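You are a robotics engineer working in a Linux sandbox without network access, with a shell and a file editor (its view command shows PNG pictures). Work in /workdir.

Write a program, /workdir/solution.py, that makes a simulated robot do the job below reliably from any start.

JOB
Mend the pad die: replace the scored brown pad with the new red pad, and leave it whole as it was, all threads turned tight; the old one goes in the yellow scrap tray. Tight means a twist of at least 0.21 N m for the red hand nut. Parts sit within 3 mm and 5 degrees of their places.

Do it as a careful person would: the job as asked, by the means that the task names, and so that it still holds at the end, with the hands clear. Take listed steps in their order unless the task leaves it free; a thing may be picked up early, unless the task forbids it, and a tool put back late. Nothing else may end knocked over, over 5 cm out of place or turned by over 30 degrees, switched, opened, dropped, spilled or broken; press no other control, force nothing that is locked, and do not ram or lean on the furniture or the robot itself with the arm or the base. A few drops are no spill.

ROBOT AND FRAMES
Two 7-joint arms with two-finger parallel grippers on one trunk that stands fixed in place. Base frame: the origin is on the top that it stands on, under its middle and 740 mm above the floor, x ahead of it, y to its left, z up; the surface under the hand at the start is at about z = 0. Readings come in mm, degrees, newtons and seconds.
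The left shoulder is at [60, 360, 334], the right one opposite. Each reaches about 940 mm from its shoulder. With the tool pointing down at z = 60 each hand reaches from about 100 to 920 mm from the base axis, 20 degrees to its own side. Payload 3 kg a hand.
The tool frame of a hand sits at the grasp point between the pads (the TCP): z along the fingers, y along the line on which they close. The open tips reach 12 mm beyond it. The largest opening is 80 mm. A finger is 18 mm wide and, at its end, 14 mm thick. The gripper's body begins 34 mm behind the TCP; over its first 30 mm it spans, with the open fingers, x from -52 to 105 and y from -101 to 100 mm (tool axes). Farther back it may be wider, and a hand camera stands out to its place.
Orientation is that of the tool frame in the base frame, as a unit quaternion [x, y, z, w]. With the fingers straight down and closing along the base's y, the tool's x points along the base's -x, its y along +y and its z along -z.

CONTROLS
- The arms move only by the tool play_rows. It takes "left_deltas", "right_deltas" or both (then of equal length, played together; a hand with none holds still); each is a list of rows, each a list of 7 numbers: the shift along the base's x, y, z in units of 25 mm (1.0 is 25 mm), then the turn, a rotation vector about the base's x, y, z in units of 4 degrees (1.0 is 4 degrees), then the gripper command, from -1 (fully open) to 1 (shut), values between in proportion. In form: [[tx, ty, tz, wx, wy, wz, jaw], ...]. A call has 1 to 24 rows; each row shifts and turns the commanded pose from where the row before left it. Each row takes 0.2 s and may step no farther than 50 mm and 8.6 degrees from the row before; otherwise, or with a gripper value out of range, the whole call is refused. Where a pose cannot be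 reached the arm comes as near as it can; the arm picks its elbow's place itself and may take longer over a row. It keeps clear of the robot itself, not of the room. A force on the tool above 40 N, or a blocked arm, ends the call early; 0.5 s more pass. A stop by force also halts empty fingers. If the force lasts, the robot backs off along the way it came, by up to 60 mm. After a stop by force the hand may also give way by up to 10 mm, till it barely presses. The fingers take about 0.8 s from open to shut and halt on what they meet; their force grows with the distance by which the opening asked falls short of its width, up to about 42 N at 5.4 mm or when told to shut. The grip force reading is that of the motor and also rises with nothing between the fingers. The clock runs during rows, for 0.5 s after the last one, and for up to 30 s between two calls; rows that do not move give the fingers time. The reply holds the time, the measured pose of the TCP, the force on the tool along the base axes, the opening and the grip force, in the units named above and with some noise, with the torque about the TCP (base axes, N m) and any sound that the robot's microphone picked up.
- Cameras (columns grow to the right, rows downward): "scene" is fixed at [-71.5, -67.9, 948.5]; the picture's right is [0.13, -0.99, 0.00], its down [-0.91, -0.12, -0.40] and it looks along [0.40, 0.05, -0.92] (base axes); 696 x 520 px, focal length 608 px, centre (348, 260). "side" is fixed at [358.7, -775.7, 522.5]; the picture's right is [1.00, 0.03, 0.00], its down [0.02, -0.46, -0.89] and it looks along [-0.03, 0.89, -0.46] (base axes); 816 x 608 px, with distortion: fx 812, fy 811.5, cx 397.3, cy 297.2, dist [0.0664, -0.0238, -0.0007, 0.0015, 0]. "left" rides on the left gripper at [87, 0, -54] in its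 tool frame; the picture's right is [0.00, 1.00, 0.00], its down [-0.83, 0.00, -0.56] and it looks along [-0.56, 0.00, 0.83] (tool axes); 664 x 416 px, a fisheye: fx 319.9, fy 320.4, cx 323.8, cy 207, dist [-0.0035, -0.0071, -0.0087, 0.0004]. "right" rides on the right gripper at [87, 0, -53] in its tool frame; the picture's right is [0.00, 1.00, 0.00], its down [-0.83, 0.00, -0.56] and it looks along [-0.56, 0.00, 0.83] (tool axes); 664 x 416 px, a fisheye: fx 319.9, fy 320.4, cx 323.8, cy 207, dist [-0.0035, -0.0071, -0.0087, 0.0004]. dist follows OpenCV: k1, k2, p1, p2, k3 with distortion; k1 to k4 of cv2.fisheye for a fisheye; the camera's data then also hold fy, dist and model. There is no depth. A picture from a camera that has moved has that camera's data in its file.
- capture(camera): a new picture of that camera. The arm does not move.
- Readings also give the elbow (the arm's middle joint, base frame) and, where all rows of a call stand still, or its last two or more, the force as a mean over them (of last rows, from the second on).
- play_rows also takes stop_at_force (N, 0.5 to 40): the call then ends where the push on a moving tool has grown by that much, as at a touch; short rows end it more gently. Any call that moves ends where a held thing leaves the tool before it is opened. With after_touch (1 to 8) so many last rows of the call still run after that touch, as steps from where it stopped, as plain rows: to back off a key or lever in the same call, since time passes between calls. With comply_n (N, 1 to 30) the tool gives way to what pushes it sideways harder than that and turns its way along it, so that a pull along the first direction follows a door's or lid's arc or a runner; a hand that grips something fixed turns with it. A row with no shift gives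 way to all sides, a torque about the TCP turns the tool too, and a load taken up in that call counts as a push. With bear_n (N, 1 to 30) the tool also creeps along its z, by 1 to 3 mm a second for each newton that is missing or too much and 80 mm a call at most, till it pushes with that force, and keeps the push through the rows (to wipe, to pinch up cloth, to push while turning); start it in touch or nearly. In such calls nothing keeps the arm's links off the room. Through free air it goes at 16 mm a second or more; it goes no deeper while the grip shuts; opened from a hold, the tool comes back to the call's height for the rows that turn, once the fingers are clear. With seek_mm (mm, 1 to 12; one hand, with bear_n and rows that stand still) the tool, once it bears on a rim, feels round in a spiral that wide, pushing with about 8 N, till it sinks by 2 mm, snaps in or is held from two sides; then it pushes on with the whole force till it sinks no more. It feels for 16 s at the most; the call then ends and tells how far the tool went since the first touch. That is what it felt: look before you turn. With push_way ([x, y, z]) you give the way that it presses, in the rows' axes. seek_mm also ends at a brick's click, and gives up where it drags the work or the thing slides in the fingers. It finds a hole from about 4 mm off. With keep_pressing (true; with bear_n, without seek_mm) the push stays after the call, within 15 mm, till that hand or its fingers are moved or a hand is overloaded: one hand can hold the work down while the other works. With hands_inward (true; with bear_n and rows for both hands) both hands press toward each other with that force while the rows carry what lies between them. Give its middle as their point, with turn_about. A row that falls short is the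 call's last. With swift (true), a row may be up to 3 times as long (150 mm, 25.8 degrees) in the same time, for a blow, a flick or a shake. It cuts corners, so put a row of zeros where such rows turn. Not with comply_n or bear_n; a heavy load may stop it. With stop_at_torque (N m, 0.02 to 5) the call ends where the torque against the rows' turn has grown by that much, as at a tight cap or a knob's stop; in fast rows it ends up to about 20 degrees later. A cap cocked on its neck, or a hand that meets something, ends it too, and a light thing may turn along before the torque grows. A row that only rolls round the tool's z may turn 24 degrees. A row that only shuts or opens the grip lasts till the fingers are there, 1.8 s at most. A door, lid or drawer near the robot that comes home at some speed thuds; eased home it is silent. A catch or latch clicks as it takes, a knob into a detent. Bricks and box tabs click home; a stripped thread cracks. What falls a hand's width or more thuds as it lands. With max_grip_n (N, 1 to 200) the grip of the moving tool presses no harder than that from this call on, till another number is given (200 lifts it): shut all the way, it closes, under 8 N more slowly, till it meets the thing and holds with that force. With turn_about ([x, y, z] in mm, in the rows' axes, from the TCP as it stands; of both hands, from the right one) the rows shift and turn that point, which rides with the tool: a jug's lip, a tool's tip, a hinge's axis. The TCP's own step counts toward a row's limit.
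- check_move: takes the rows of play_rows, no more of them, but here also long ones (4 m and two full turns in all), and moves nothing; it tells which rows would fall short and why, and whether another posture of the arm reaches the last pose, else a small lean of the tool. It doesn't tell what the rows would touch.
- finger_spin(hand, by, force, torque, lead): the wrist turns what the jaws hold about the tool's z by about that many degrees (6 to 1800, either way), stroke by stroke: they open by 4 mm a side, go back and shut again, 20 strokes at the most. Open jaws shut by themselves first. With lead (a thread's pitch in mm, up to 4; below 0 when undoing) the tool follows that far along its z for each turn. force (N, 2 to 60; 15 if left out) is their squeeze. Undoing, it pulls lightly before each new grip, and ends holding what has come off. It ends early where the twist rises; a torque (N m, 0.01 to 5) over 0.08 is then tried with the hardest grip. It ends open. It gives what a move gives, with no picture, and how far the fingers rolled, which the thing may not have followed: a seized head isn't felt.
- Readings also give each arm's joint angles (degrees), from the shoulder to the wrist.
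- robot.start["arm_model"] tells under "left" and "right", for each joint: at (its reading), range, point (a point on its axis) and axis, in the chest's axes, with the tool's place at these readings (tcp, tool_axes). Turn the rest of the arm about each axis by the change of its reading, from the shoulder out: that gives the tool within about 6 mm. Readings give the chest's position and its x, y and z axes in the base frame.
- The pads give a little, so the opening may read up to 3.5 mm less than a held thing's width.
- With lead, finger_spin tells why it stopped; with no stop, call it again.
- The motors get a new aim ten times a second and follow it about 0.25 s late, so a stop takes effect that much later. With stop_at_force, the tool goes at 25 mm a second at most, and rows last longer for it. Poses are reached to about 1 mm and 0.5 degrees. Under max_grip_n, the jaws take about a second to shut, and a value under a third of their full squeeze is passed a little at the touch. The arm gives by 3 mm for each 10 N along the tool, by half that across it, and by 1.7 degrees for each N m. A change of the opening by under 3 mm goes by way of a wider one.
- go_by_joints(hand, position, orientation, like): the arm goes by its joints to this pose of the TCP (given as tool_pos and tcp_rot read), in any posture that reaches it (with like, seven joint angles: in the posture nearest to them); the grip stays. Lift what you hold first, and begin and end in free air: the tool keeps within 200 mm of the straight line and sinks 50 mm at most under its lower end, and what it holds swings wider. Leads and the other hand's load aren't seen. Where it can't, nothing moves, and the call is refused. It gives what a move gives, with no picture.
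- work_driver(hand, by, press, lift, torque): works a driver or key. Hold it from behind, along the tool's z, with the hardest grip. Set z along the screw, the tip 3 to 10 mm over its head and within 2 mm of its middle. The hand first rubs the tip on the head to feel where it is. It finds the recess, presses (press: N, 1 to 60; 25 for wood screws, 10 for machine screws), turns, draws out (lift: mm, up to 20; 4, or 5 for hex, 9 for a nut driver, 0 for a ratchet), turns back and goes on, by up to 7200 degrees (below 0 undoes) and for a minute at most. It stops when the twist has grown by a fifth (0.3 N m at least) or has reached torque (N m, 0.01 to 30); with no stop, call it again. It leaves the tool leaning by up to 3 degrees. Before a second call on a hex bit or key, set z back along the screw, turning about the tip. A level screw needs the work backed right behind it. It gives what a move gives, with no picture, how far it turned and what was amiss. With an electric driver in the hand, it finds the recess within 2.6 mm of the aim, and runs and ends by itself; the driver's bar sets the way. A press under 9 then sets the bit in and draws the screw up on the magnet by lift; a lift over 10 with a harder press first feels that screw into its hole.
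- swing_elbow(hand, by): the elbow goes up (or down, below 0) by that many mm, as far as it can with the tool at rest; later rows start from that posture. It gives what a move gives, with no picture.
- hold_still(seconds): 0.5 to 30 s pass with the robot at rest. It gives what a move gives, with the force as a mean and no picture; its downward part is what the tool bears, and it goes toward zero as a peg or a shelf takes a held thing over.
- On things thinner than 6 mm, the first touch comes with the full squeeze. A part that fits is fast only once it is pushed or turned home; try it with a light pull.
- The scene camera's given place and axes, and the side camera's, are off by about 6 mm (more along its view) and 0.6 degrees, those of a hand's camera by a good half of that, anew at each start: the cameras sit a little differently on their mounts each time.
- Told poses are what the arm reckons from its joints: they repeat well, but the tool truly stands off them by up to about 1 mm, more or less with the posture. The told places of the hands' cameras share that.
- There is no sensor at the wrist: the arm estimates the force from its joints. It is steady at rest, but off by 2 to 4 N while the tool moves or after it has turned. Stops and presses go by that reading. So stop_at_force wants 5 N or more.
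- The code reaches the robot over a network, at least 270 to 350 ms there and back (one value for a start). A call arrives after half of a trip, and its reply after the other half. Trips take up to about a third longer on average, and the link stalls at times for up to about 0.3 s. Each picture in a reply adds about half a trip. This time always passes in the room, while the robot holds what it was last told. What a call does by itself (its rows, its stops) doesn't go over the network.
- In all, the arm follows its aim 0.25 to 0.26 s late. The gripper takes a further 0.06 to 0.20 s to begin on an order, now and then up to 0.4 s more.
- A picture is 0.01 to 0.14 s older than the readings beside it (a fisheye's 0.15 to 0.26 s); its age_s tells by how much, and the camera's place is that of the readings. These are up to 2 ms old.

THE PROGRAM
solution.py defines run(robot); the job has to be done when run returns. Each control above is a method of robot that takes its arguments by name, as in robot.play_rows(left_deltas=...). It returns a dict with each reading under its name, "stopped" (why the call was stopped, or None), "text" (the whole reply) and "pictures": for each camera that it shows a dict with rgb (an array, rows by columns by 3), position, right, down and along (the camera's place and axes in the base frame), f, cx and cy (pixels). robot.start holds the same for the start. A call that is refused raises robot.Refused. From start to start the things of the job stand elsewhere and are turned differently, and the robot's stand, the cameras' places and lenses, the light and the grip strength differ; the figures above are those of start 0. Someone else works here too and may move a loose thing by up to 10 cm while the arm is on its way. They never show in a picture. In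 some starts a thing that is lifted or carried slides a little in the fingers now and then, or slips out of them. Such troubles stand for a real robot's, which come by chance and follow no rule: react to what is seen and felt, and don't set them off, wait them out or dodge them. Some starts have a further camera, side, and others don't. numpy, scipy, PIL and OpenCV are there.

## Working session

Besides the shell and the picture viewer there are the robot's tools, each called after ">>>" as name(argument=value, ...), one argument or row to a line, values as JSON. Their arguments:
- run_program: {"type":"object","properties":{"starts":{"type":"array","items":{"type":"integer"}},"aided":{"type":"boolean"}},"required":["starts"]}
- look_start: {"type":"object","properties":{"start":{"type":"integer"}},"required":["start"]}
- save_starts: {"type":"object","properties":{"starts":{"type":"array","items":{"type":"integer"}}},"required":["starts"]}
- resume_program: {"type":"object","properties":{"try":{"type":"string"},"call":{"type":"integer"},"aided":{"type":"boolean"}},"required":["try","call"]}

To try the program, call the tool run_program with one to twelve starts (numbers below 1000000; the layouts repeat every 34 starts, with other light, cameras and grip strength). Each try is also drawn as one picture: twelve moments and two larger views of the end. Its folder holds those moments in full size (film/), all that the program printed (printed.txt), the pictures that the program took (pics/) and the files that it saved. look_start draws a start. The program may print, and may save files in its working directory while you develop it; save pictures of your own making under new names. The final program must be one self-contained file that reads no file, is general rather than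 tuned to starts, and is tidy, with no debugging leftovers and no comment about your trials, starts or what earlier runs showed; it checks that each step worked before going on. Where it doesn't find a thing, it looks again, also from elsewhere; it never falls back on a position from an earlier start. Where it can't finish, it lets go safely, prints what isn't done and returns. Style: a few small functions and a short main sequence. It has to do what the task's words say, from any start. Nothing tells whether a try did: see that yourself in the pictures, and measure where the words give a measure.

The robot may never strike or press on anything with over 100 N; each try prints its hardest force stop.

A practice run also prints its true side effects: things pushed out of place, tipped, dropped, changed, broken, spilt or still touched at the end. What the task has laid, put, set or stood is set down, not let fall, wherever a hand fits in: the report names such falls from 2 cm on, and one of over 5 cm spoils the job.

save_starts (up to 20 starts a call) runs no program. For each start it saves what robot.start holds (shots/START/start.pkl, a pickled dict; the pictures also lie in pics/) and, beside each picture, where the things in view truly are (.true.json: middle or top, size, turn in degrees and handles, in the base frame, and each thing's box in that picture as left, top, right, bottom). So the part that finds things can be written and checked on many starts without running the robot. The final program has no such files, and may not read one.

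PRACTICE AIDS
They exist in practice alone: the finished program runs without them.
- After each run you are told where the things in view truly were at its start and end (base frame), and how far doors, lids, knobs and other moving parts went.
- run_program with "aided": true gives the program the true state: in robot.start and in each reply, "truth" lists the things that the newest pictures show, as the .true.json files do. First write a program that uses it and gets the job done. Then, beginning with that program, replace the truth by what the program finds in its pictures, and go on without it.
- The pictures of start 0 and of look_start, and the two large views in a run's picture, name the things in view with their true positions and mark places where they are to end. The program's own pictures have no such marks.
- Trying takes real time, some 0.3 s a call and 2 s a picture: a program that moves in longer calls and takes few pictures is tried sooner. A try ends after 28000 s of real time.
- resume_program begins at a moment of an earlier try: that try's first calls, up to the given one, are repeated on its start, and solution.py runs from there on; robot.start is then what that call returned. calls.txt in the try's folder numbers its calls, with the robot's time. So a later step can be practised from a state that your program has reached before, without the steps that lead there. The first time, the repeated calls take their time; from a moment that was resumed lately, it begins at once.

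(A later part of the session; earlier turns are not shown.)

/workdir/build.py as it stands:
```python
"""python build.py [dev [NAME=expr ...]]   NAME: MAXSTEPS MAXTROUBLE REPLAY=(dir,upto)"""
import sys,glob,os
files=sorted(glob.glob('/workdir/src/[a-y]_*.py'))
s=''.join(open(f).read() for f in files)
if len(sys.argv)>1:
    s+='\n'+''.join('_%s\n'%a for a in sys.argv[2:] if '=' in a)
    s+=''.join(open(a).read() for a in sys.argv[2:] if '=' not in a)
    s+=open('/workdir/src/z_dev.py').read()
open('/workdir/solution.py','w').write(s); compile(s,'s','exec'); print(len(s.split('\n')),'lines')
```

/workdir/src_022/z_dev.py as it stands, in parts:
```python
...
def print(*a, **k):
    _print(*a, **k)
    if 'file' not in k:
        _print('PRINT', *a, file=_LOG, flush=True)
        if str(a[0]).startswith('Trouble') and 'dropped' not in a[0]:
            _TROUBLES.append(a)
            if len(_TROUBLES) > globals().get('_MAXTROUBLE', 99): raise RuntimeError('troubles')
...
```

```bash
cd /workdir && cat src/g_job.py src/z_dev.py
```

```text
# ---------------------------------------------------------------- the job

def set_aside(bench, part):
    bench.survey()
    transfer(bench, part, lambda: free_spots(bench, part))


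def in_tray(bench, part):
    corners = transform(inv(bench.tray.at) @ part.at, part.kind.shape.corners)
    return np.all(abs(corners) < (76, 51, 33))


def scrap(bench, pad):
    def goals():
        return [(0, pad.kind.shape.standing(bench.tray.at @ pose(yaw=yaw) @ lie, TRAY_FLOOR))
                for lie in pad.kind.lies[:3] for yaw in (0, 180)]

    bench.survey()
    if not in_tray(bench, pad):
        transfer(bench, pad, goals)
    if not in_tray(bench, pad):
        raise Trouble(f"the {pad.name} is not in the tray")


def install(bench, part, seat):
    bench.survey()
    transfer(bench, part, lambda: alike(part.kind, bench.die @ seat, 20 * (part.kind is KEEPER)))


def fasten(bench, nut, seat):
    def goals():
        return alike(NUT, raised(bench.die @ seat, THREAD_LENGTH))

    bench.survey()
    arm = pick_up(bench, nut, goals)
    lower(bench, arm, goals)
    screw_down(bench, arm, nut)
    tighten(bench, arm, nut)


def free_hands(bench):
    """Set down whatever is held, on a free spot or else right below, and open the fingers."""
    for arm in bench.arms:
        if arm.load:
            try:
                lower(bench, arm, lambda: free_spots(bench, arm.load) + free_spots(bench, arm.load, lie_of(arm.load.at)))
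            except (Trouble, bench.robot.Refused):
                if arm.load:
                    arm.feel_to(arm.load.kind.shape.standing(arm.load.at, -1) @ arm.grasp)
                    arm.load.at = None
        if arm.jaw == 1:
            arm.release(arm.opening + 12)


def succeeds(bench, step, *things):
    for _ in range(6):
        try:
            free_hands(bench)
            step(bench, *things)
            return True
        except (Trouble, bench.robot.Refused) as trouble:
            print(f"Trouble: {trouble}.")
    return False


def run(robot):
    bench = Bench(robot)
    steps = [("find the die", find_die),
             ("find the tray and the red pad", find_loose_things),
             *[(f"take off the {nut.name}", set_aside, nut) for nut in bench.nuts],
             ("take off the keeper plate", set_aside, bench.keeper),
             ("lay the brown pad in the tray", scrap, bench.old_pad),
             ("put in the red pad", install, bench.new_pad, PAD_SEAT),
             ("put on the keeper plate", install, bench.keeper, KEEPER_SEAT),
             *[(f"screw the {nut.name} tight", fasten, nut, seat)
               for nut, seat in zip(bench.nuts, NUT_SEATS)],
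             ("see that the brown pad is still in the tray", scrap, bench.old_pad)]
    while steps and succeeds(bench, *steps[0][1:]):
        steps.pop(0)
    succeeds(bench, Bench.park)
    print("Not done: " + "; ".join(step[0] for step in steps) if steps else "The die is mended.")


# ================= development hooks
import pickle as _pk, time as _time, os as _os, traceback as _tb
np.set_printoptions(suppress=True, precision=1, linewidth=200)
_LOG = open(globals().get('_LOGNAME', 'log.txt'), 'w'); _CALLS = []; _TRUTH = []
def _log(*a): print(*a, file=_LOG, flush=True)
_print = print
def print(*a, **k):
    _print(*a, **k)
    if 'file' not in k:
        _print('PRINT', *a, file=_LOG, flush=True)
        if str(a[0]).startswith('Trouble') and 'dropped' not in a[0]:
            _TROUBLES.append(a)
            if len(_TROUBLES) > globals().get('_MAXTROUBLE', 99): raise RuntimeError('troubles')
_TROUBLES = []
def _P(at): return 'None' if at is None else '%s y%.1f t%.1f' % (at[:3, 3].round(1), yaw_of(at), tilt_of(at))
def _strip(r): return {**r, 'pictures': {c: {k: v for k, v in p.items() if k != 'rgb'} for c, p in r.get('pictures', {}).items()}}
_NAMES = {'keeper plate': 'keeper plate', 'scrap tray': 'yellow scrap tray', 'brown pad': 'scored brown pad', 'red pad': 'new red pad', 'left nut': 'red hand nut', 'right nut': 'red hand nut'}
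def _true(part, at):
    c = [t for t in _TRUTH if t['name'] == _NAMES[part.name] and 'centre' in t]
    if not c: return ''
    if at is None: return ' TRUE ' + str([(t['centre'], t['yaw'], t['tilt']) for t in c])
    t = min(c, key=lambda t: norm(t['centre'] - at[:3, 3]))
    return ' ERR %s y%.1f truetilt %s' % ((at[:3, 3] - t['centre']).round(1), wrapped(yaw_of(at) - t['yaw'], part.kind.period), t['tilt'])
def _files(d): return [_os.path.abspath(d) + '/pics/' + f for f in sorted(_os.listdir(d + '/pics'), key=lambda f: int(f.split('_')[0])) if f.endswith('png') and not f.startswith('000')]
class _Proxy:
    def __init__(s, robot, replay=None, upto=0):
        s.r = robot; s.Refused = robot.Refused; s.dir = replay; s.upto = upto
        s.old = _pk.load(open(replay + '/calls.pkl', 'rb')) if replay else None
        if replay:
            for p, f in zip([p for c in s.old if c[0] == 'capture' for p in c[2]['pictures'].values() if 'file' not in p], _files(replay)): p['file'] = f
        s.start = s.old[0][2] if replay else robot.start
        _CALLS.append(('start', {}, _strip(s.start)))
    def __getattr__(s, name):
        def call(**k):
            n = len(_CALLS); m = sum(not isinstance(c[2], str) for c in _CALLS)
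            if s.old and m <= s.upto:
                nm, kk, r = s.old[n]
                assert nm == name, ('replay differs', n, nm, name)
                if isinstance(r, dict):
                    for c, p in r.get('pictures', {}).items():
                        p['rgb'] = cv2.imread(p['file'])[..., ::-1]
            else:
                try: r = getattr(s.r, name)(**k)
                except s.Refused as e: r = str(e)
            if isinstance(r, str):
                _CALLS.append((name, k, r)); _log(m, name, 'REFUSED', r); raise s.Refused(r)
            _CALLS.append((name, k, _strip(r)))
            if 'leant' in r.get('text', '') and name != 'check_move': _log(r['text']); raise RuntimeError(r['stopped'])
            if 'truth' in r: _TRUTH[:] = r['truth']
            sides = [k['hand']] if 'hand' in k else [x for x in ('left', 'right') if x + '_deltas' in k]
            if name == 'capture': _log(m, 'capture', k['camera']); _PIC[:] = ['%03d_%s' % (m, k['camera']), dict(_CALLS[-1][2]['pictures'][k['camera']], index=sum('file' not in p for c in _CALLS if c[0] == 'capture' for p in c[2]['pictures'].values()) - 1)]
            elif name == 'check_move': _log(m, 'check', sides, r['text'][:200])
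            else:
              for d in sides:
                R = (Rotation.from_quat(r[d + '_tcp_rot']) * Rotation.from_quat([0, 1, 0, 0])).as_euler('ZYX', degrees=True)
                extra = [l[:200] for l in r['text'].split('\n') if not l.startswith(('left_', 'right_', 't:', 'chest', 'right joints', 'left joints'))]
                _log(m, 't%.0f' % r['t'], name[:6], d[0], len(k.get(d + '_deltas', [])), {a: b for a, b in k.items() if not isinstance(b, (list, str))} or '', np.array(r[d + '_tool_pos']), R.round(1), 'o', r[d + '_opening'], 'F', np.array(r[d + '_contact_force']).round().astype(int), 'e', np.array(r[d + '_elbow'][:2]).round().astype(int), 'q', np.array(r[d + '_joint angles']).round().astype(int), extra or '')
            return r
        return call
def _wrap(owner, name, after=None, before=None):
    f = getattr(owner, name, None) if owner else globals().get(name)
    if f is None: return
    def g(*a, **k):
        if before: before(*a, **k)
        t = _time.process_time(); r = f(*a, **k); t = _time.process_time() - t
        if after: _log('     ', name, after(r, *a, **k), '(%.1fs)' % t)
        return r
    setattr(owner, name, g) if owner else globals().__setitem__(name, g)
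_PIC = []; _VISION = []
def _record(fn, b, p, v):
    a = [a for a in b.arms if a.side in _PIC[0]]
    _VISION.append(dict(fn=fn, file=_PIC[0], picture=_PIC[1], camera=v.at, part=p.name, parts={q.name: q.at for q in b.parts}, die=b.die, leaflet=b.leaflet, tool=a[0].tool if a else None, opening=a[0].opening if a else None, truth=list(_TRUTH)))
_wrap(Bench, 'seen_at', lambda r, b, p, v, *a, **k: '%s %s ov %.2f%s' % (p.name, _P(r), 0 if r is None else overlap(v.ignoring(b.lookalikes(p)), p.kind, r, b.placed(p)), _true(p, r)), lambda b, p, v, *a, **k: _record('seen', b, p, v))
_wrap(None, 'calibrate', lambda r, *a: 'corr %s %s die %s nuts %s' % (*difference(np.eye(4), r[0]), _P(r[1]), r[2]))
_wrap(None, 'search_leaflet', lambda r, *a: '%.2f %s' % (r[0], _P(r[1])))
_wrap(None, 'choose', lambda r, b, p, *a, **k: 'None' if r is None else '%s %s approach %s o%d goal %s' % (p.name, r.arm.side, _P(r.hold.approach @ FINGERS_DOWN), r.opening, _P(r.goal)))
_wrap(None, 'check_hold', lambda r, b, a, v, *x: '%s in tool %s ov %.2f%s' % (a.load.name, _P(FINGERS_DOWN @ inv(a.grasp)), overlap(v.ignoring(b.lookalikes(a.load)), a.load.kind, a.load.at, b.placed(a.load)), _true(a.load, a.load.at)), lambda b, a, v, *x: _record('held', b, a.load, v))
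def _seated(b, p, v):
    _record('seated', b, p, v); v = v.ignoring(b.lookalikes(p))
    _log('      seated', p.name, _P(p.at), 'ov', ['%.2f' % overlap(v, p.kind, raised(p.at, z), b.placed(p)) for z in (0, 3, 6)], _true(p, p.at))
_wrap(None, 'check_seated', None, _seated)
if globals().get('_CHECK'):
    _tighten = tighten
    def tighten(b, arm, nut):
        _tighten(b, arm, nut); seat = seat_under(b, nut); yaw = lambda: [(t['centre'], t['yaw']) for t in _TRUTH if t['name'] == 'red hand nut']
        _log('TWIST before', yaw()); arm.go(raised(arm.tool, -LOOK_HEIGHT)); regrip(arm, seat, 0, STROKE / 2)
        arm.read(arm.robot.finger_spin(hand=arm.side, by=360, force=25, torque=0.24, lead=PITCH)); arm.release(arm.opening); arm.view(); _log('TWIST after', yaw())
_HUNT = []
_wrap(Bench, 'hunt', lambda r, b, p: '%s %s%s' % (p.name, _P(r), _true(p, r)), lambda b, p: _HUNT.__setitem__(slice(None), [b, p]))
_wrap(Bench, 'close_views', lambda r, *a: len(r), lambda *a: _HUNT.append(1))
_wrap(None, 'search_fallen', lambda r, *a: (_HUNT.pop(), _VISION.append(dict(fn='fallen', part=_HUNT[1].name, tool=None, count=len(a[0]), rough=a[2])), '%.2f %s' % (r[0], _P(r[1])) + _true(_HUNT[1], r[1]))[-1])
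_view = Arm.view
def _view2(a):
    v = _view(a)
    if len(_HUNT) == 3: _record('close', *_HUNT[:2], v)
    return v
Arm.view = _view2
_travel = Bench.travel; _DROPPED = []; _STEP = []
def _travel2(b, arm, end):
    rng = np.random.default_rng(int(abs(b.die[0, 3]) * 1e6) % 100000 + len(_CALLS)) if b.die is not None else None
    if not arm.load or _STEP[0] in _DROPPED or rng.random() > globals().get('_DROP', 0): return _travel(b, arm, end)
    play = arm.play
    def play2(rows, **k):
        del arm.play; _DROPPED.append(_STEP[0]); n = rng.integers(0, max(len(rows) - 3, 1)); part = arm.load
        _log('!!!!! DROP', part.name, n, len(rows)); jaw = 1 - min(arm.opening + 25, 80) / 40
        arm.load = None; play(rows[:n] + [r[:6] + [jaw] for r in rows[n:n + 4]]); part.at = None
        raise Trouble('dropped ' + part.name)
    arm.play = play2
    return _travel(b, arm, end)
Bench.travel = _travel2
_wrap(None, 'succeeds', None, lambda b, s, *t: _STEP.__setitem__(slice(None), [_STEPS[0]]))
_wrap(None, 'succeeds', lambda r, *a: r, lambda b, s, *t: _log('=====', s.__name__, [getattr(x, 'name', '') for x in t]))
_succeeds = succeeds; _STEPS = [0]
def succeeds(*a):
    _STEPS[0] += 1
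    if _STEPS[0] > globals().get('_MAXSTEPS', 99): raise RuntimeError('enough')
    return _succeeds(*a)
_run = run
def run(robot):
    try: _run(_Proxy(robot, *globals().get('_REPLAY', ())))
    except RuntimeError as e: print('DEV STOP', e)
    except Exception: print(_tb.format_exc())
    finally:
        if '_LOGNAME' not in globals(): _pk.dump(_CALLS, open('calls.pkl', 'wb')); _pk.dump(_VISION, open('vision.pkl', 'wb'))
```

```bash
cd /workdir && python build.py dev MAXTROUBLE=4 && cat lg.sh && ls runs | tail -20
```

```text
1566 lines
#!/bin/bash
# lg.sh run from-call count
awk -v n=$2 '($1+0>=n && $1 ~ /^[0-9]+$/){p=1} p' runs/$1/log.txt | grep -v -e ' check ' -e 'capture' -e search_leaflet -e go_by_ -e close_views | sed -e 's/ e \[.*q \[[^]]*\]//' -e 's/  */ /g' -e 's/play_r //' | cut -c1-200 | head -${3:-60}
022_start113
022_start114
022_start116
022_start118
022_start120
022_start128
022_start133
022_start134
023_start106
024_start106
025_start106
026_start106
027_start103
027_start106
027_start111
027_start112
027_start114
027_start120
027_start128
027_start134
```

>>> run_program(
  starts=[103,106,111,80,81,82],
  aided=true,
)

```text
start 103: the program ran to its end; ended at 1031 s after 446 calls; force stops 0; side effects: none; picture: runs/028_start103/film.png
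truly, at the start (base frame, mm): new red pad middle [85.0, -102.0, 20.0], turned -153.0 degrees; keeper plate middle [255.0, -60.0, 47.0], turned -90.0 degrees; red hand nut middle [255.0, 26.0, 59.0], turned -90.0 degrees; red hand nut middle [255.0, -146.0, 59.0], turned -90.0 degrees; scored brown pad middle [255.0, -60.0, 48.0], turned -90.0 degrees; yellow scrap tray top [269.0, 118.0, 4.0], turned 172.0 degrees; pad die leaflet middle [500.0, -68.0, 133.0], turned -82.0 degrees; die set-up leaflet middle [524.0, -680.0, 133.0], turned -90.0 degrees; yellow scrap tray middle [269.0, 118.0, 15.0], turned 172.0 degrees
truly, at the end (base frame, mm): new red pad middle [255.0, -60.0, 48.0], turned -90.0 degrees; keeper plate middle [255.0, -60.0, 47.0], turned 90.0 degrees; red hand nut middle [255.0, 26.0, 59.0], turned -69.0 degrees; red hand nut middle [255.0, -146.0, 59.0], turned 109.0 degrees; scored brown pad middle [268.0, 120.0, 24.0], turned -8.0 degrees; yellow scrap tray top [269.0, 118.0, 4.0], turned 172.0 degrees
Trouble: the keeper plate left the fingers.
Trouble: the keeper plate left the fingers.
The die is mended.

start 106: the program ran to its end; ended at 863 s after 385 calls; force stops 0; side effects: none; picture: runs/028_start106/film.png
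truly, at the start (base frame, mm): new red pad middle [166.0, -260.0, 20.0], turned -42.0 degrees; keeper plate middle [355.0, -60.0, 47.0], turned -90.0 degrees; red hand nut middle [355.0, 26.0, 59.0], turned -90.0 degrees; red hand nut middle [355.0, -146.0, 59.0], turned -90.0 degrees; scored brown pad middle [355.0, -60.0, 48.0], turned -90.0 degrees; yellow scrap tray top [365.0, 165.0, 4.0], turned -90.0 degrees; pad die leaflet middle [592.0, 62.0, 133.0], turned -86.0 degrees; yellow scrap tray middle [365.0, 165.0, 15.0], turned -90.0 degrees; blue banded die middle [250.0, -430.0, 32.0], turned -90.0 degrees; green banded die middle [250.0, -506.0, 32.0], turned -90.0 degrees
truly, at the end (base frame, mm): new red pad middle [355.0, -60.0, 48.0], turned -90.0 degrees; keeper plate middle [355.0, -59.0, 47.0], turned -90.0 degrees; red hand nut middle [355.0, 26.0, 59.0], turned -111.0 degrees; red hand nut middle [355.0, -146.0, 59.0], turned -23.0 degrees; scored brown pad middle [366.0, 166.0, 24.0], turned -90.0 degrees; yellow scrap tray top [365.0, 165.0, 4.0], turned -90.0 degrees
The die is mended.

start 111: the program ran to its end; ended at 866 s after 373 calls; force stops 0; side effects: none; picture: runs/028_start111/film.png
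truly, at the start (base frame, mm): new red pad middle [234.0, -254.0, 20.0], turned -100.0 degrees; keeper plate middle [355.0, -10.0, 47.0], turned -90.0 degrees; red hand nut middle [355.0, 76.0, 59.0], turned -90.0 degrees; red hand nut middle [355.0, -96.0, 59.0], turned -90.0 degrees; scored brown pad middle [355.0, -10.0, 48.0], turned -90.0 degrees; yellow scrap tray top [312.0, 162.0, 4.0], turned 18.0 degrees; pad die leaflet middle [589.0, 123.0, 133.0], turned -100.0 degrees; blue banded die middle [250.0, -380.0, 32.0], turned -90.0 degrees; green banded die middle [250.0, -456.0, 32.0], turned -90.0 degrees
truly, at the end (base frame, mm): new red pad middle [355.0, -10.0, 48.0], turned -90.0 degrees; keeper plate middle [354.0, -10.0, 47.0], turned -90.0 degrees; red hand nut middle [355.0, 76.0, 59.0], turned -71.0 degrees; red hand nut middle [355.0, -96.0, 59.0], turned 68.0 degrees; scored brown pad middle [311.0, 162.0, 24.0], turned 18.0 degrees; yellow scrap tray top [312.0, 162.0, 4.0], turned 17.0 degrees
Trouble: the red pad left the fingers.
The die is mended.

start 80: the program ran to its end; ended at 814 s after 354 calls; force stops 0; side effects: none; picture: runs/028_start80/film.png
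truly, at the start (base frame, mm): new red pad middle [442.0, -72.0, 20.0], turned 59.0 degrees; keeper plate middle [355.0, -10.0, 47.0], turned -90.0 degrees; red hand nut middle [355.0, 76.0, 59.0], turned -90.0 degrees; red hand nut middle [355.0, -96.0, 59.0], turned -90.0 degrees; scored brown pad middle [355.0, -10.0, 48.0], turned -90.0 degrees; yellow scrap tray top [365.0, 215.0, 4.0], turned -90.0 degrees; pad die leaflet middle [617.0, 30.0, 133.0], turned -94.0 degrees; yellow scrap tray middle [365.0, 215.0, 15.0], turned -90.0 degrees
truly, at the end (base frame, mm): new red pad middle [355.0, -10.0, 48.0], turned 90.0 degrees; keeper plate middle [355.0, -10.0, 47.0], turned -90.0 degrees; red hand nut middle [355.0, 76.0, 59.0], turned -113.0 degrees; red hand nut middle [355.0, -96.0, 59.0], turned 66.0 degrees; scored brown pad middle [366.0, 218.0, 24.0], turned -90.0 degrees; yellow scrap tray top [365.0, 215.0, 4.0], turned -90.0 degrees
The die is mended.

start 81: the program ran to its end; ended at 826 s after 355 calls; force stops 0; side effects: none; picture: runs/028_start81/film.png
truly, at the start (base frame, mm): new red pad middle [153.0, -25.0, 20.0], turned -51.0 degrees; keeper plate middle [355.0, 40.0, 47.0], turned -90.0 degrees; red hand nut middle [355.0, 126.0, 59.0], turned -90.0 degrees; red hand nut middle [355.0, -46.0, 59.0], turned -90.0 degrees; scored brown pad middle [355.0, 40.0, 48.0], turned -90.0 degrees; yellow scrap tray top [365.0, 265.0, 4.0], turned -90.0 degrees; pad die leaflet middle [560.0, 132.0, 133.0], turned -86.0 degrees; yellow scrap tray middle [365.0, 265.0, 15.0], turned -90.0 degrees
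truly, at the end (base frame, mm): new red pad middle [355.0, 40.0, 48.0], turned 90.0 degrees; keeper plate middle [355.0, 40.0, 47.0], turned -90.0 degrees; red hand nut middle [355.0, 126.0, 59.0], turned -25.0 degrees; red hand nut middle [355.0, -46.0, 59.0], turned -69.0 degrees; scored brown pad middle [365.0, 268.0, 24.0], turned -90.0 degrees; yellow scrap tray top [365.0, 265.0, 4.0], turned -90.0 degrees
The die is mended.

start 82: the program ran to its end; ended at 854 s after 350 calls; force stops 0; side effects: none; picture: runs/028_start82/film.png
truly, at the start (base frame, mm): new red pad middle [288.0, -199.0, 20.0], turned -139.0 degrees; keeper plate middle [305.0, -10.0, 47.0], turned -90.0 degrees; red hand nut middle [305.0, 76.0, 59.0], turned -90.0 degrees; red hand nut middle [305.0, -96.0, 59.0], turned -90.0 degrees; scored brown pad middle [305.0, -10.0, 48.0], turned -90.0 degrees; yellow scrap tray top [315.0, 215.0, 4.0], turned -90.0 degrees; pad die leaflet middle [487.0, -131.0, 133.0], turned -87.0 degrees; yellow scrap tray middle [315.0, 215.0, 15.0], turned -90.0 degrees
truly, at the end (base frame, mm): new red pad middle [305.0, -10.0, 48.0], turned -90.0 degrees; keeper plate middle [306.0, -11.0, 47.0], turned -90.0 degrees; red hand nut middle [305.0, 76.0, 59.0], turned -26.0 degrees; red hand nut middle [305.0, -96.0, 59.0], turned -74.0 degrees; scored brown pad middle [317.0, 219.0, 24.0], turned -90.0 degrees; yellow scrap tray top [315.0, 215.0, 4.0], turned -90.0 degrees
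The die is mended.
```

```bash
cd /workdir && cp -r src src_028 && grep -n -e '=====' -e PRINT -e hunt -e 'seated' -e search_fallen -e 'choose ' runs/028_start103/log.txt | cut -c1-220
```

```text
1:===== find_die []
31:===== find_loose_things []
46:===== set_aside ['right nut']
55:      choose right nut left approach [-0.  -0.   7.5] y0.0 t0.0 o49 goal [ 280. -270.    7.] y-135.0 t0.0 (0.1s)
109:      choose right nut left approach [-0.1  0.   7.7] y-15.9 t0.9 o28 goal [ 310. -240.    7.] y-90.0 t0.0 (0.0s)
120:===== set_aside ['left nut']
130:      choose left nut right approach [0.  0.  7.5] y180.0 t0.0 o49 goal [280. 240.   7.] y-45.0 t0.0 (0.0s)
177:      choose left nut right approach [0.  0.  7.2] y-165.5 t0.2 o28 goal [280. 240.   7.] y-90.0 t0.0 (0.0s)
188:===== set_aside ['keeper plate']
199:      choose keeper plate right approach [0. 0. 9.] y180.0 t0.0 o68 goal [130.  90.   5.] y-90.0 t0.0 (0.1s)
209:PRINT Trouble: the keeper plate left the fingers.
235:      search_fallen 0.96 [255.2 -59.9  47.2] y89.9 t0.2 ERR [0.2 0.1 0.2] y-0.1 truetilt 0 (2.2s)
236:      hunt keeper plate [255.2 -59.9  47.2] y89.9 t0.2 ERR [0.2 0.1 0.2] y-0.1 truetilt 0 (2.7s)
241:      choose keeper plate left approach [0. 0. 9.] y180.0 t0.2 o68 goal [ 280. -300.    5.] y135.0 t0.0 (0.1s)
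253:      choose keeper plate left approach [0.5 0.  9. ] y180.0 t0.1 o47 goal [ 280. -300.    5.] y135.0 t0.0 (0.0s)
264:===== scrap ['brown pad']
276:      choose brown pad right approach [ 0.  0. 13.] y180.0 t0.0 o42 goal [268.1 118.4  24. ] y-8.3 t0.0 (0.0s)
289:      choose brown pad right approach [-1.8  0.  11.1] y180.0 t0.5 o21 goal [268.1 118.4  24. ] y-8.3 t0.0 (0.0s)
301:===== install ['red pad', '']
312:      choose None (0.1s)
313:      choose None (1.1s)
314:      choose None (1.1s)
359:      search_fallen 0.99 [ 157.7 -103.8   20. ] y27.2 t0.0 ERR [-0.3  0.2  0. ] y0.2 truetilt 0 (7.9s)
360:      hunt red pad [ 157.7 -103.8   20. ] y27.2 t0.0 ERR [-0.3  0.2  0. ] y0.2 truetilt 0 (8.2s)
363:      choose red pad left approach [-0. -0. 13.] y180.0 t0.0 o42 goal [254.9 -60.   48. ] y90.0 t0.0 (0.0s)
375:      choose red pad left approach [-0.4 -0.  12.1] y180.0 t0.3 o21 goal [254.9 -60.   48. ] y90.0 t0.0 (0.0s)
385:      seated red pad [254.9 -60.   48. ] y90.0 t0.0 ov ['0.95', '0.95', '0.93']  ERR [-0.1 -0.   0. ] y0.0 truetilt 0
387:===== install ['keeper plate', '']
399:      choose keeper plate left approach [0. 0. 9.] y-0.0 t0.0 o68 goal [254.9 -60.   47. ] y-90.0 t0.0 (0.0s)
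412:      choose keeper plate left approach [-0.1  0.   8.3] y-0.0 t0.0 o47 goal [254.9 -60.   47. ] y-90.0 t0.0 (0.0s)
414:PRINT Trouble: the keeper plate left the fingers.
440:      search_fallen 0.98 [ 274.9 -306.5    5. ] y134.5 t0.0 ERR [-0.1 -0.5  0. ] y-0.5 truetilt 0 (1.8s)
441:      hunt keeper plate [ 274.9 -306.5    5. ] y134.5 t0.0 ERR [-0.1 -0.5  0. ] y-0.5 truetilt 0 (2.3s)
444:      choose keeper plate left approach [0. 0. 9.] y-0.0 t0.0 o68 goal [254.9 -60.   47. ] y-90.0 t0.0 (0.0s)
457:      choose keeper plate left approach [-0.5  0.   9. ] y-0.0 t0.1 o47 goal [254.9 -60.   47. ] y-90.0 t0.0 (0.0s)
466:      seated keeper plate [254.9 -60.   47. ] y-90.0 t0.0 ov ['0.96', '0.94', '0.91']  ERR [-0.1 -0.   0. ] y0.0 truetilt 0
468:===== fasten ['right nut', '']
479:      choose right nut left approach [-0.   0.   7.5] y-0.0 t0.0 o49 goal [ 254.9 -146.    67. ] y-135.0 t0.0 (0.0s)
492:      choose right nut left approach [-0.  -0.   7.3] y0.9 t0.0 o29 goal [ 254.9 -146.    67. ] y-135.0 t0.0 (0.0s)
535:      seated right nut [ 254.9 -146.    59. ] y-90.0 t0.0 ov ['0.86', '0.81', '0.71']  ERR [-0.1 -0.   0. ] y-19.0 truetilt 0
537:===== fasten ['left nut', '']
547:      choose left nut right approach [0.  0.  7.5] y-135.0 t0.0 o49 goal [254.9  26.   67. ] y-135.0 t0.0 (0.0s)
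560:      choose left nut right approach [-0.1 -0.1  7.6] y-134.6 t0.5 o28 goal [254.9  26.   67. ] y-135.0 t0.0 (0.0s)
603:      seated left nut [254.9  26.   59. ] y-90.0 t0.0 ov ['0.87', '0.83', '0.74']  ERR [-0.1 -0.   0. ] y-21.0 truetilt 0
605:===== scrap ['brown pad']
613:===== park []
615:PRINT The die is mended.
```

View /workdir/runs/028_start103/film.png

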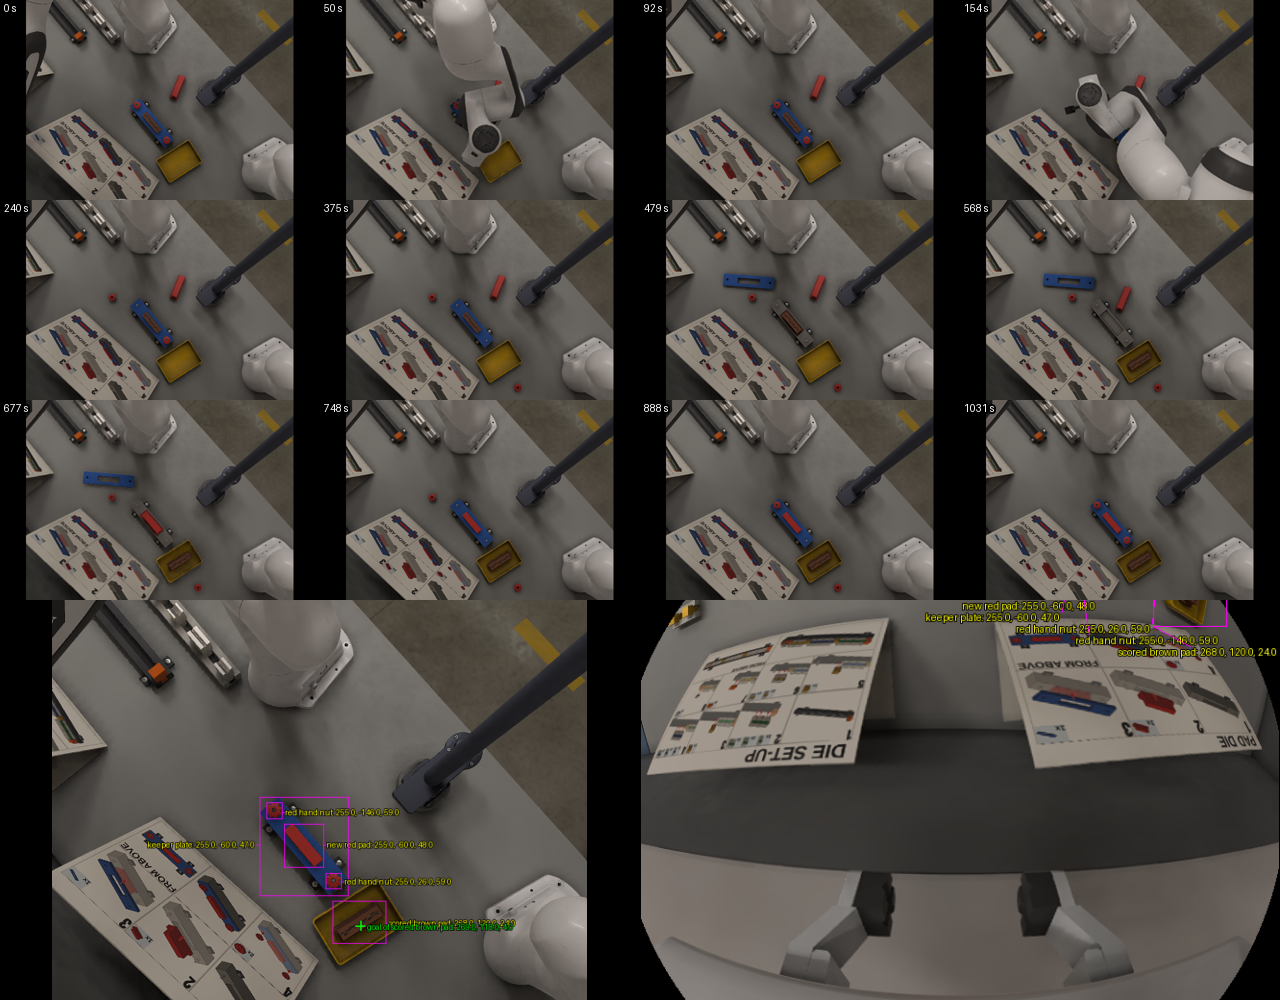

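```bash
cd /workdir && cat xb.py && grep -n -B3 -A3 'finger' runs/028_start80/log.txt | cut -c1-330
```

```text
def xbench(robot, d, upto=None):
    """a bench as it was in run d at the last vision record before call upto"""
    robot.capture(camera='scene'); now = robot.hold_still(seconds=0.5); robot.start = _pk.load(open('/workdir/runs/%s/calls.pkl' % d, 'rb'))[0][2]
    b = Bench(robot); V = [r for r in _pk.load(open('/workdir/runs/%s/vision.pkl' % d, 'rb')) if 'parts' in r and int(r['file'][:3]) <= upto]
    for a in b.arms:
        r = [r for r in V if a.side in r['file']][-1]
        a.offset = r['tool'][:3, 3] - (camera_pose(r['picture']) @ inv(a.mounting))[:3, 3]
        a.mounting = inv(r['tool']) @ r['camera']; a.read(now); a.jaw = 1 - a.opening / 40
    r = [r for r in V if r['tool'] is None][-1]; b.scene_correction = r['camera'] @ inv(camera_pose(r['picture']))
    r = V[-1]; b.die, b.leaflet = r['die'], r['leaflet']
    for p in b.parts: p.at = r['parts'][p.name]
    _STEP[:] = [0]
    return b
def T(name): return [(t['centre'], t['yaw'], t['tilt']) for t in _TRUTH if name in t['name'] and 'centre' in t]
399-290 t640 play_r l 9  [355.1 -95.8  67.4] [167.   -0.4  -0.1] o 28.3 F [0 0 0] e [229 219] q [  31   29   24  127  -23   29 -120] ['head pan, tilt: [10.0, 61.0]']
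400-291 t643 play_r l 9  [353.8 -95.5  67.7] [-11.2  -0.7  -0. ] o 40.3 F [ 1 -1  0] e [151 169] q [ 68  26 -10 128  10  26  39] ['head pan, tilt: [10.0, 61.0]']
401-292 t645 play_r l 2  [355.1 -95.5  66.5] [-12.2   0.4   0.1] o 40.3 F [-1  1  0] e [154 168] q [ 68  26 -10 128  10  27  38] ['head pan, tilt: [10.0, 61.0]']
402:293 t663 finger l 0 {'by': 360, 'force': 25, 'torque': 0.3, 'lead': 1.25} [354.3 -95.8  66.2] [-159.7   -0.3   -0.3] o 44.6 F [-2  0  1] e [225 216] q [ 33  28  22 127 -22  28 -88] ['head pan, tilt: [10.0, 61.0]', 'fingers rolled: 203.0', 'strokes: 3', 'stopped: the twist at the wrist rose to the torque asked for']
403-294 t664 play_r l 2  [354.3 -95.8  66.2] [-159.7   -0.3   -0.3] o 44.6 F [-1  0  1] e [225 216] q [ 33  28  22 127 -22  28 -88] ['head pan, tilt: [10.0, 61.0]']
404-295 t665 play_r l 3  [354.6 -95.6 126.1] [-159.6   -0.3   -0.3] o 44.6 F [-2 -1  1] e [198 240] q [ 29  20  27 128 -16  35 -92] ['head pan, tilt: [10.0, 61.0]']
405-296 capture left
--
467-345 t782 play_r r 9  [355.   76.   67.9] [9.9 0.  0. ] o 28.3 F [-3  0  0] e [ 143 -171] q [ 72  25 -15 131  14  25  36] ['head pan, tilt: [10.0, 61.0]']
468-346 t785 play_r r 9  [355.   76.   67.5] [-168.2    0.1    0.1] o 40.3 F [-2 -1 -1] e [ 215 -220] q [  35   26   19  131  -19   26 -122] ['head pan, tilt: [10.0, 61.0]']
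469-347 t786 play_r r 2  [355.6  75.9  66.5] [-169.2   -0.5   -0. ] o 40.3 F [-2 -1 -1] e [ 216 -220] q [  34   26   20  131  -19   26 -122] ['head pan, tilt: [10.0, 61.0]']
470:348 t804 finger r 0 {'by': 360, 'force': 25, 'torque': 0.3, 'lead': 1.25} [355.   75.9  65.9] [49.5  0.2  0.1] o 44.8 F [ 0  1 -1] e [ 169 -186] q [ 59  24  -3 131   3  25   4] ['head pan, tilt: [10.0, 61.0]', 'fingers rolled: 180.0', 'strokes: 3', 'stopped: the twist at the wrist rose to the torque asked for']
471-349 t805 play_r r 2  [355.   75.9  65.9] [49.5  0.2  0.1] o 44.8 F [ 0  0 -1] e [ 169 -186] q [ 59  24  -3 131   3  25   4] ['head pan, tilt: [10.0, 61.0]']
472-350 t806 play_r r 3  [354.7  76.2 125.8] [49.7  0.1  0. ] o 44.8 F [ 1 -1 -1] e [ 149 -220] q [ 59  16  -3 132   2  32   5] ['head pan, tilt: [10.0, 61.0]']
473-351 capture right
```

```bash
cd /workdir && cat > solution.py <<'E'
import numpy as np
def run(robot):
    r = robot.capture(camera='left')
    def nut(r):
        t = min((t for t in r['truth'] if t['name']=='red hand nut' and 'centre' in t), key=lambda t: np.linalg.norm(np.array(t['centre'])-(355,-96,59)))
        return t['centre'][2], t['yaw']
    def tq(n=4):
        rs=[robot.hold_still(seconds=1) for _ in range(n)]
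        v=[r['left_ft_torque'][2] for r in rs]
        return nut(rs[-1]), round(float(np.mean(v)),3), round(float(np.std(v)),3)
    print('open', tq())
    robot.play_rows(left_deltas=[[0]*6+[1]]*2)
    print('shut', tq())
    robot.play_rows(left_deltas=[[0,0,-0.05/25,0,0,-5,1]]*5)
    print('100', tq())
    robot.play_rows(left_deltas=[[0]*6+[0]]*2+[[0,0,0,0,0,5,0]]*5+[[0]*6+[1]]*2)
    print('regrip', tq())
    for k in range(26):
        robot.play_rows(left_deltas=[[0,0,0,0,0,-0.5,1]]*2)
        print(104+4*k, tq())
    robot.play_rows(left_deltas=[[0]*6+[0]]*2)
    print('open', tq())
E
```

```text
(no output)
```

>>> resume_program(
  try="028_start80",
  call=292,
  aided=true,
)

```text
start 80: the program ran to its end; ended at 924 s after 155 calls; force stops 0; side effects: none; picture: runs/029_start80/film.png
truly, at the start (base frame, mm): new red pad middle [442.0, -72.0, 20.0], turned 59.0 degrees; keeper plate middle [355.0, -10.0, 47.0], turned -90.0 degrees; red hand nut middle [355.0, 76.0, 59.0], turned -90.0 degrees; red hand nut middle [355.0, -96.0, 59.0], turned -90.0 degrees; scored brown pad middle [355.0, -10.0, 48.0], turned -90.0 degrees; yellow scrap tray top [365.0, 215.0, 4.0], turned -90.0 degrees; pad die leaflet middle [617.0, 30.0, 133.0], turned -94.0 degrees; yellow scrap tray middle [365.0, 215.0, 15.0], turned -90.0 degrees
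truly, at the end (base frame, mm): new red pad middle [355.0, -10.0, 48.0], turned 90.0 degrees; keeper plate middle [355.0, -10.0, 47.0], turned -90.0 degrees; red hand nut middle [250.0, 149.0, 7.0], turned 0.0 degrees; red hand nut middle [355.0, -96.0, 59.0], turned 78.0 degrees; scored brown pad middle [366.0, 218.0, 24.0], turned -90.0 degrees; yellow scrap tray top [365.0, 215.0, 4.0], turned -90.0 degrees; pad die leaflet middle [617.0, 30.0, 133.0], turned -94.0 degrees; blue banded die middle [250.0, -380.0, 32.0], turned -90.0 degrees; yellow scrap tray middle [365.0, 215.0, 15.0], turned -90.0 degrees; green banded die middle [250.0, -456.0, 32.0], turned -90.0 degrees; yellow banded die middle [250.0, -530.0, 32.0], turned -90.0 degrees
open ((60.0, -88.0), -0.028, 0.008)
shut ((60.0, -88.0), -0.035, 0.015)
100 ((59.0, 173.0), -0.135, 0.005)
regrip ((59.0, 173.0), -0.198, 0.004)
104 ((59.0, 169.0), -0.18, 0.012)
108 ((59.0, 165.0), -0.205, 0.011)
112 ((59.0, 161.0), -0.18, 0.012)
116 ((59.0, 157.0), -0.175, 0.005)
120 ((59.0, 153.0), -0.077, 0.016)
124 ((59.0, 149.0), -0.038, 0.008)
128 ((59.0, 146.0), -0.013, 0.004)
132 ((59.0, 142.0), -0.043, 0.008)
136 ((59.0, 138.0), -0.073, 0.008)
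140 ((59.0, 133.0), -0.033, 0.008)
144 ((59.0, 130.0), -0.09, 0.007)
148 ((59.0, 126.0), -0.135, 0.009)
152 ((59.0, 122.0), -0.095, 0.011)
156 ((59.0, 118.0), -0.038, 0.008)
160 ((59.0, 114.0), -0.033, 0.004)
164 ((59.0, 111.0), -0.052, 0.008)
168 ((59.0, 107.0), -0.14, 0.024)
172 ((59.0, 104.0), -0.155, 0.036)
176 ((59.0, 101.0), -0.095, 0.021)
180 ((59.0, 97.0), -0.098, 0.023)
184 ((59.0, 94.0), -0.087, 0.033)
188 ((59.0, 92.0), -0.05, 0.01)
192 ((59.0, 89.0), -0.008, 0.024)
196 ((59.0, 85.0), -0.01, 0.019)
200 ((59.0, 81.0), -0.042, 0.04)
204 ((59.0, 78.0), -0.055, 0.04)
open ((59.0, 78.0), -0.098, 0.004)
```

```bash
cd /workdir && cat > solution.py <<'E'
import numpy as np
def run(robot):
    r = robot.capture(camera='left')
    def nut(r):
        t = min((t for t in r['truth'] if t['name']=='red hand nut' and 'centre' in t), key=lambda t: np.linalg.norm(np.array(t['centre'])-(355,-96,59)))
        return t['centre'][2], t['yaw']
    for tw in (0.09,0.09,0.12,0.15,0.18,0.21,0.21,0.24,0.27,0.30,0.33,0.36,0.39):
        r = robot.finger_spin(hand='left', by=360, force=25, torque=tw, lead=1.25)
        print(tw, nut(r), [l for l in r['text'].split('\n') if l.startswith(('fingers','stopped','strokes'))])
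E
```

```text
(no output)
```

>>> resume_program(
  try="028_start80",
  call=292,
  aided=true,
)

```text
start 80: the program ran to its end; ended at 862 s after 14 calls; force stops 0; side effects: none; picture: runs/030_start80/film.png
truly, at the start (base frame, mm): new red pad middle [442.0, -72.0, 20.0], turned 59.0 degrees; keeper plate middle [355.0, -10.0, 47.0], turned -90.0 degrees; red hand nut middle [355.0, 76.0, 59.0], turned -90.0 degrees; red hand nut middle [355.0, -96.0, 59.0], turned -90.0 degrees; scored brown pad middle [355.0, -10.0, 48.0], turned -90.0 degrees; yellow scrap tray top [365.0, 215.0, 4.0], turned -90.0 degrees; pad die leaflet middle [617.0, 30.0, 133.0], turned -94.0 degrees; yellow scrap tray middle [365.0, 215.0, 15.0], turned -90.0 degrees
truly, at the end (base frame, mm): new red pad middle [355.0, -10.0, 48.0], turned 90.0 degrees; keeper plate middle [355.0, -10.0, 47.0], turned -90.0 degrees; red hand nut middle [250.0, 149.0, 7.0], turned 0.0 degrees; red hand nut middle [355.0, -96.0, 59.0], turned 61.0 degrees; scored brown pad middle [366.0, 218.0, 24.0], turned -90.0 degrees; yellow scrap tray top [365.0, 215.0, 4.0], turned -90.0 degrees; pad die leaflet middle [617.0, 30.0, 133.0], turned -94.0 degrees; blue banded die middle [250.0, -380.0, 32.0], turned -90.0 degrees; yellow scrap tray middle [365.0, 215.0, 15.0], turned -90.0 degrees; green banded die middle [250.0, -456.0, 32.0], turned -90.0 degrees; yellow banded die middle [250.0, -530.0, 32.0], turned -90.0 degrees
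0.09 (59.0, 86.0) ['fingers rolled: 180.0', 'strokes: 3', 'stopped: the twist at the wrist rose to the torque asked for']
0.09 (59.0, 84.0) ['fingers rolled: 2.0', 'strokes: 2', 'stopped: the twist at the wrist rose to the torque asked for']
0.12 (59.0, 83.0) ['fingers rolled: 0.0', 'strokes: 2', 'stopped: the twist at the wrist rose to the torque asked for']
0.15 (59.0, 80.0) ['fingers rolled: 1.0', 'strokes: 2', 'stopped: the twist at the wrist rose to the torque asked for']
0.18 (59.0, 77.0) ['fingers rolled: 2.0', 'strokes: 2', 'stopped: the twist at the wrist rose to the torque asked for']
0.21 (59.0, 73.0) ['fingers rolled: 1.0', 'strokes: 2', 'stopped: the twist at the wrist rose to the torque asked for']
0.21 (59.0, 71.0) ['fingers rolled: 1.0', 'strokes: 2', 'stopped: the twist at the wrist rose to the torque asked for']
0.24 (59.0, 68.0) ['fingers rolled: 1.0', 'strokes: 2', 'stopped: the twist at the wrist rose to the torque asked for']
0.27 (59.0, 67.0) ['fingers rolled: 2.0', 'strokes: 2', 'stopped: the twist at the wrist rose to the torque asked for']
0.3 (59.0, 66.0) ['fingers rolled: 1.0', 'strokes: 2', 'stopped: the twist at the wrist rose to the torque asked for']
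0.33 (59.0, 65.0) ['fingers rolled: 29.0', 'strokes: 2', 'stopped: the twist at the wrist rose to the torque asked for']
0.36 (59.0, 63.0) ['fingers rolled: 360.0', 'strokes: 4']
0.39 (59.0, 61.0) ['fingers rolled: 360.0', 'strokes: 4']
```

```bash
cd /workdir && grep -h "finger [lr]" runs/0{19,2[0-8]}_*/log.txt | sed -e "s/.*'torque': \([0-9.]*\).*'fingers rolled: \([0-9.]*\)', 'strokes: \([0-9]*\)'\(.*\)/\1 \2 \3 \4/" | cut -c1-60 | sort -k1,1 -k2,2n | awk '{print $1,$2,$3,(NF>4?"T":"-")}' | tr '\n' ';'
```

```text
0.24 1.0 2 T;0.24 1.0 2 T;0.24 1.0 2 T;0.24 1.0 2 T;0.24 1.0 2 T;0.24 1.0 2 T;0.24 1.0 2 T;0.24 1.0 2 T;0.24 1.0 2 T;0.24 1.0 2 T;0.24 1.0 2 T;0.24 1.0 2 T;0.24 1.0 2 T;0.24 2.0 2 T;0.24 2.0 2 T;0.24 8.0 2 T;0.24 18.0 2 T;0.24 21.0 2 T;0.24 28.0 2 T;0.24 29.0 2 T;0.3 179.0 3 T;0.3 180.0 3 T;0.3 180.0 3 T;0.3 180.0 3 T;0.3 180.0 3 T;0.3 180.0 3 T;0.3 185.0 3 T;0.3 185.0 3 T;0.3 185.0 3 T;0.3 185.0 3 T;0.3 185.0 3 T;0.3 185.0 3 T;0.3 185.0 3 T;0.3 185.0 3 T;0.3 186.0 3 T;0.3 186.0 3 T;0.3 188.0 3 T;0.3 188.0 3 T;0.3 188.0 3 T;0.3 188.0 3 T;0.3 188.0 3 T;0.3 188.0 3 T;0.3 196.0 3 T;0.3 201.0 3 T;0.3 202.0 3 T;0.3 202.0 3 T;0.3 202.0 3 T;0.3 202.0 3 T;0.3 202.0 3 T;0.3 202.0 3 T;0.3 203.0 3 T;0.3 203.0 3 T;0.3 203.0 3 T;0.3 203.0 3 T;0.3 203.0 3 T;0.3 203.0 3 T;0.3 203.0 3 T;0.3 203.0 3 T;0.3 203.0 3 T;0.3 206.0 3 T;0.3 207.0 3 T;0.3 209.0 3 T;0.3 209.0 3 T;0.3 210.0 3 T;0.3 210.0 3 T;0.3 308.0 5 T;
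```

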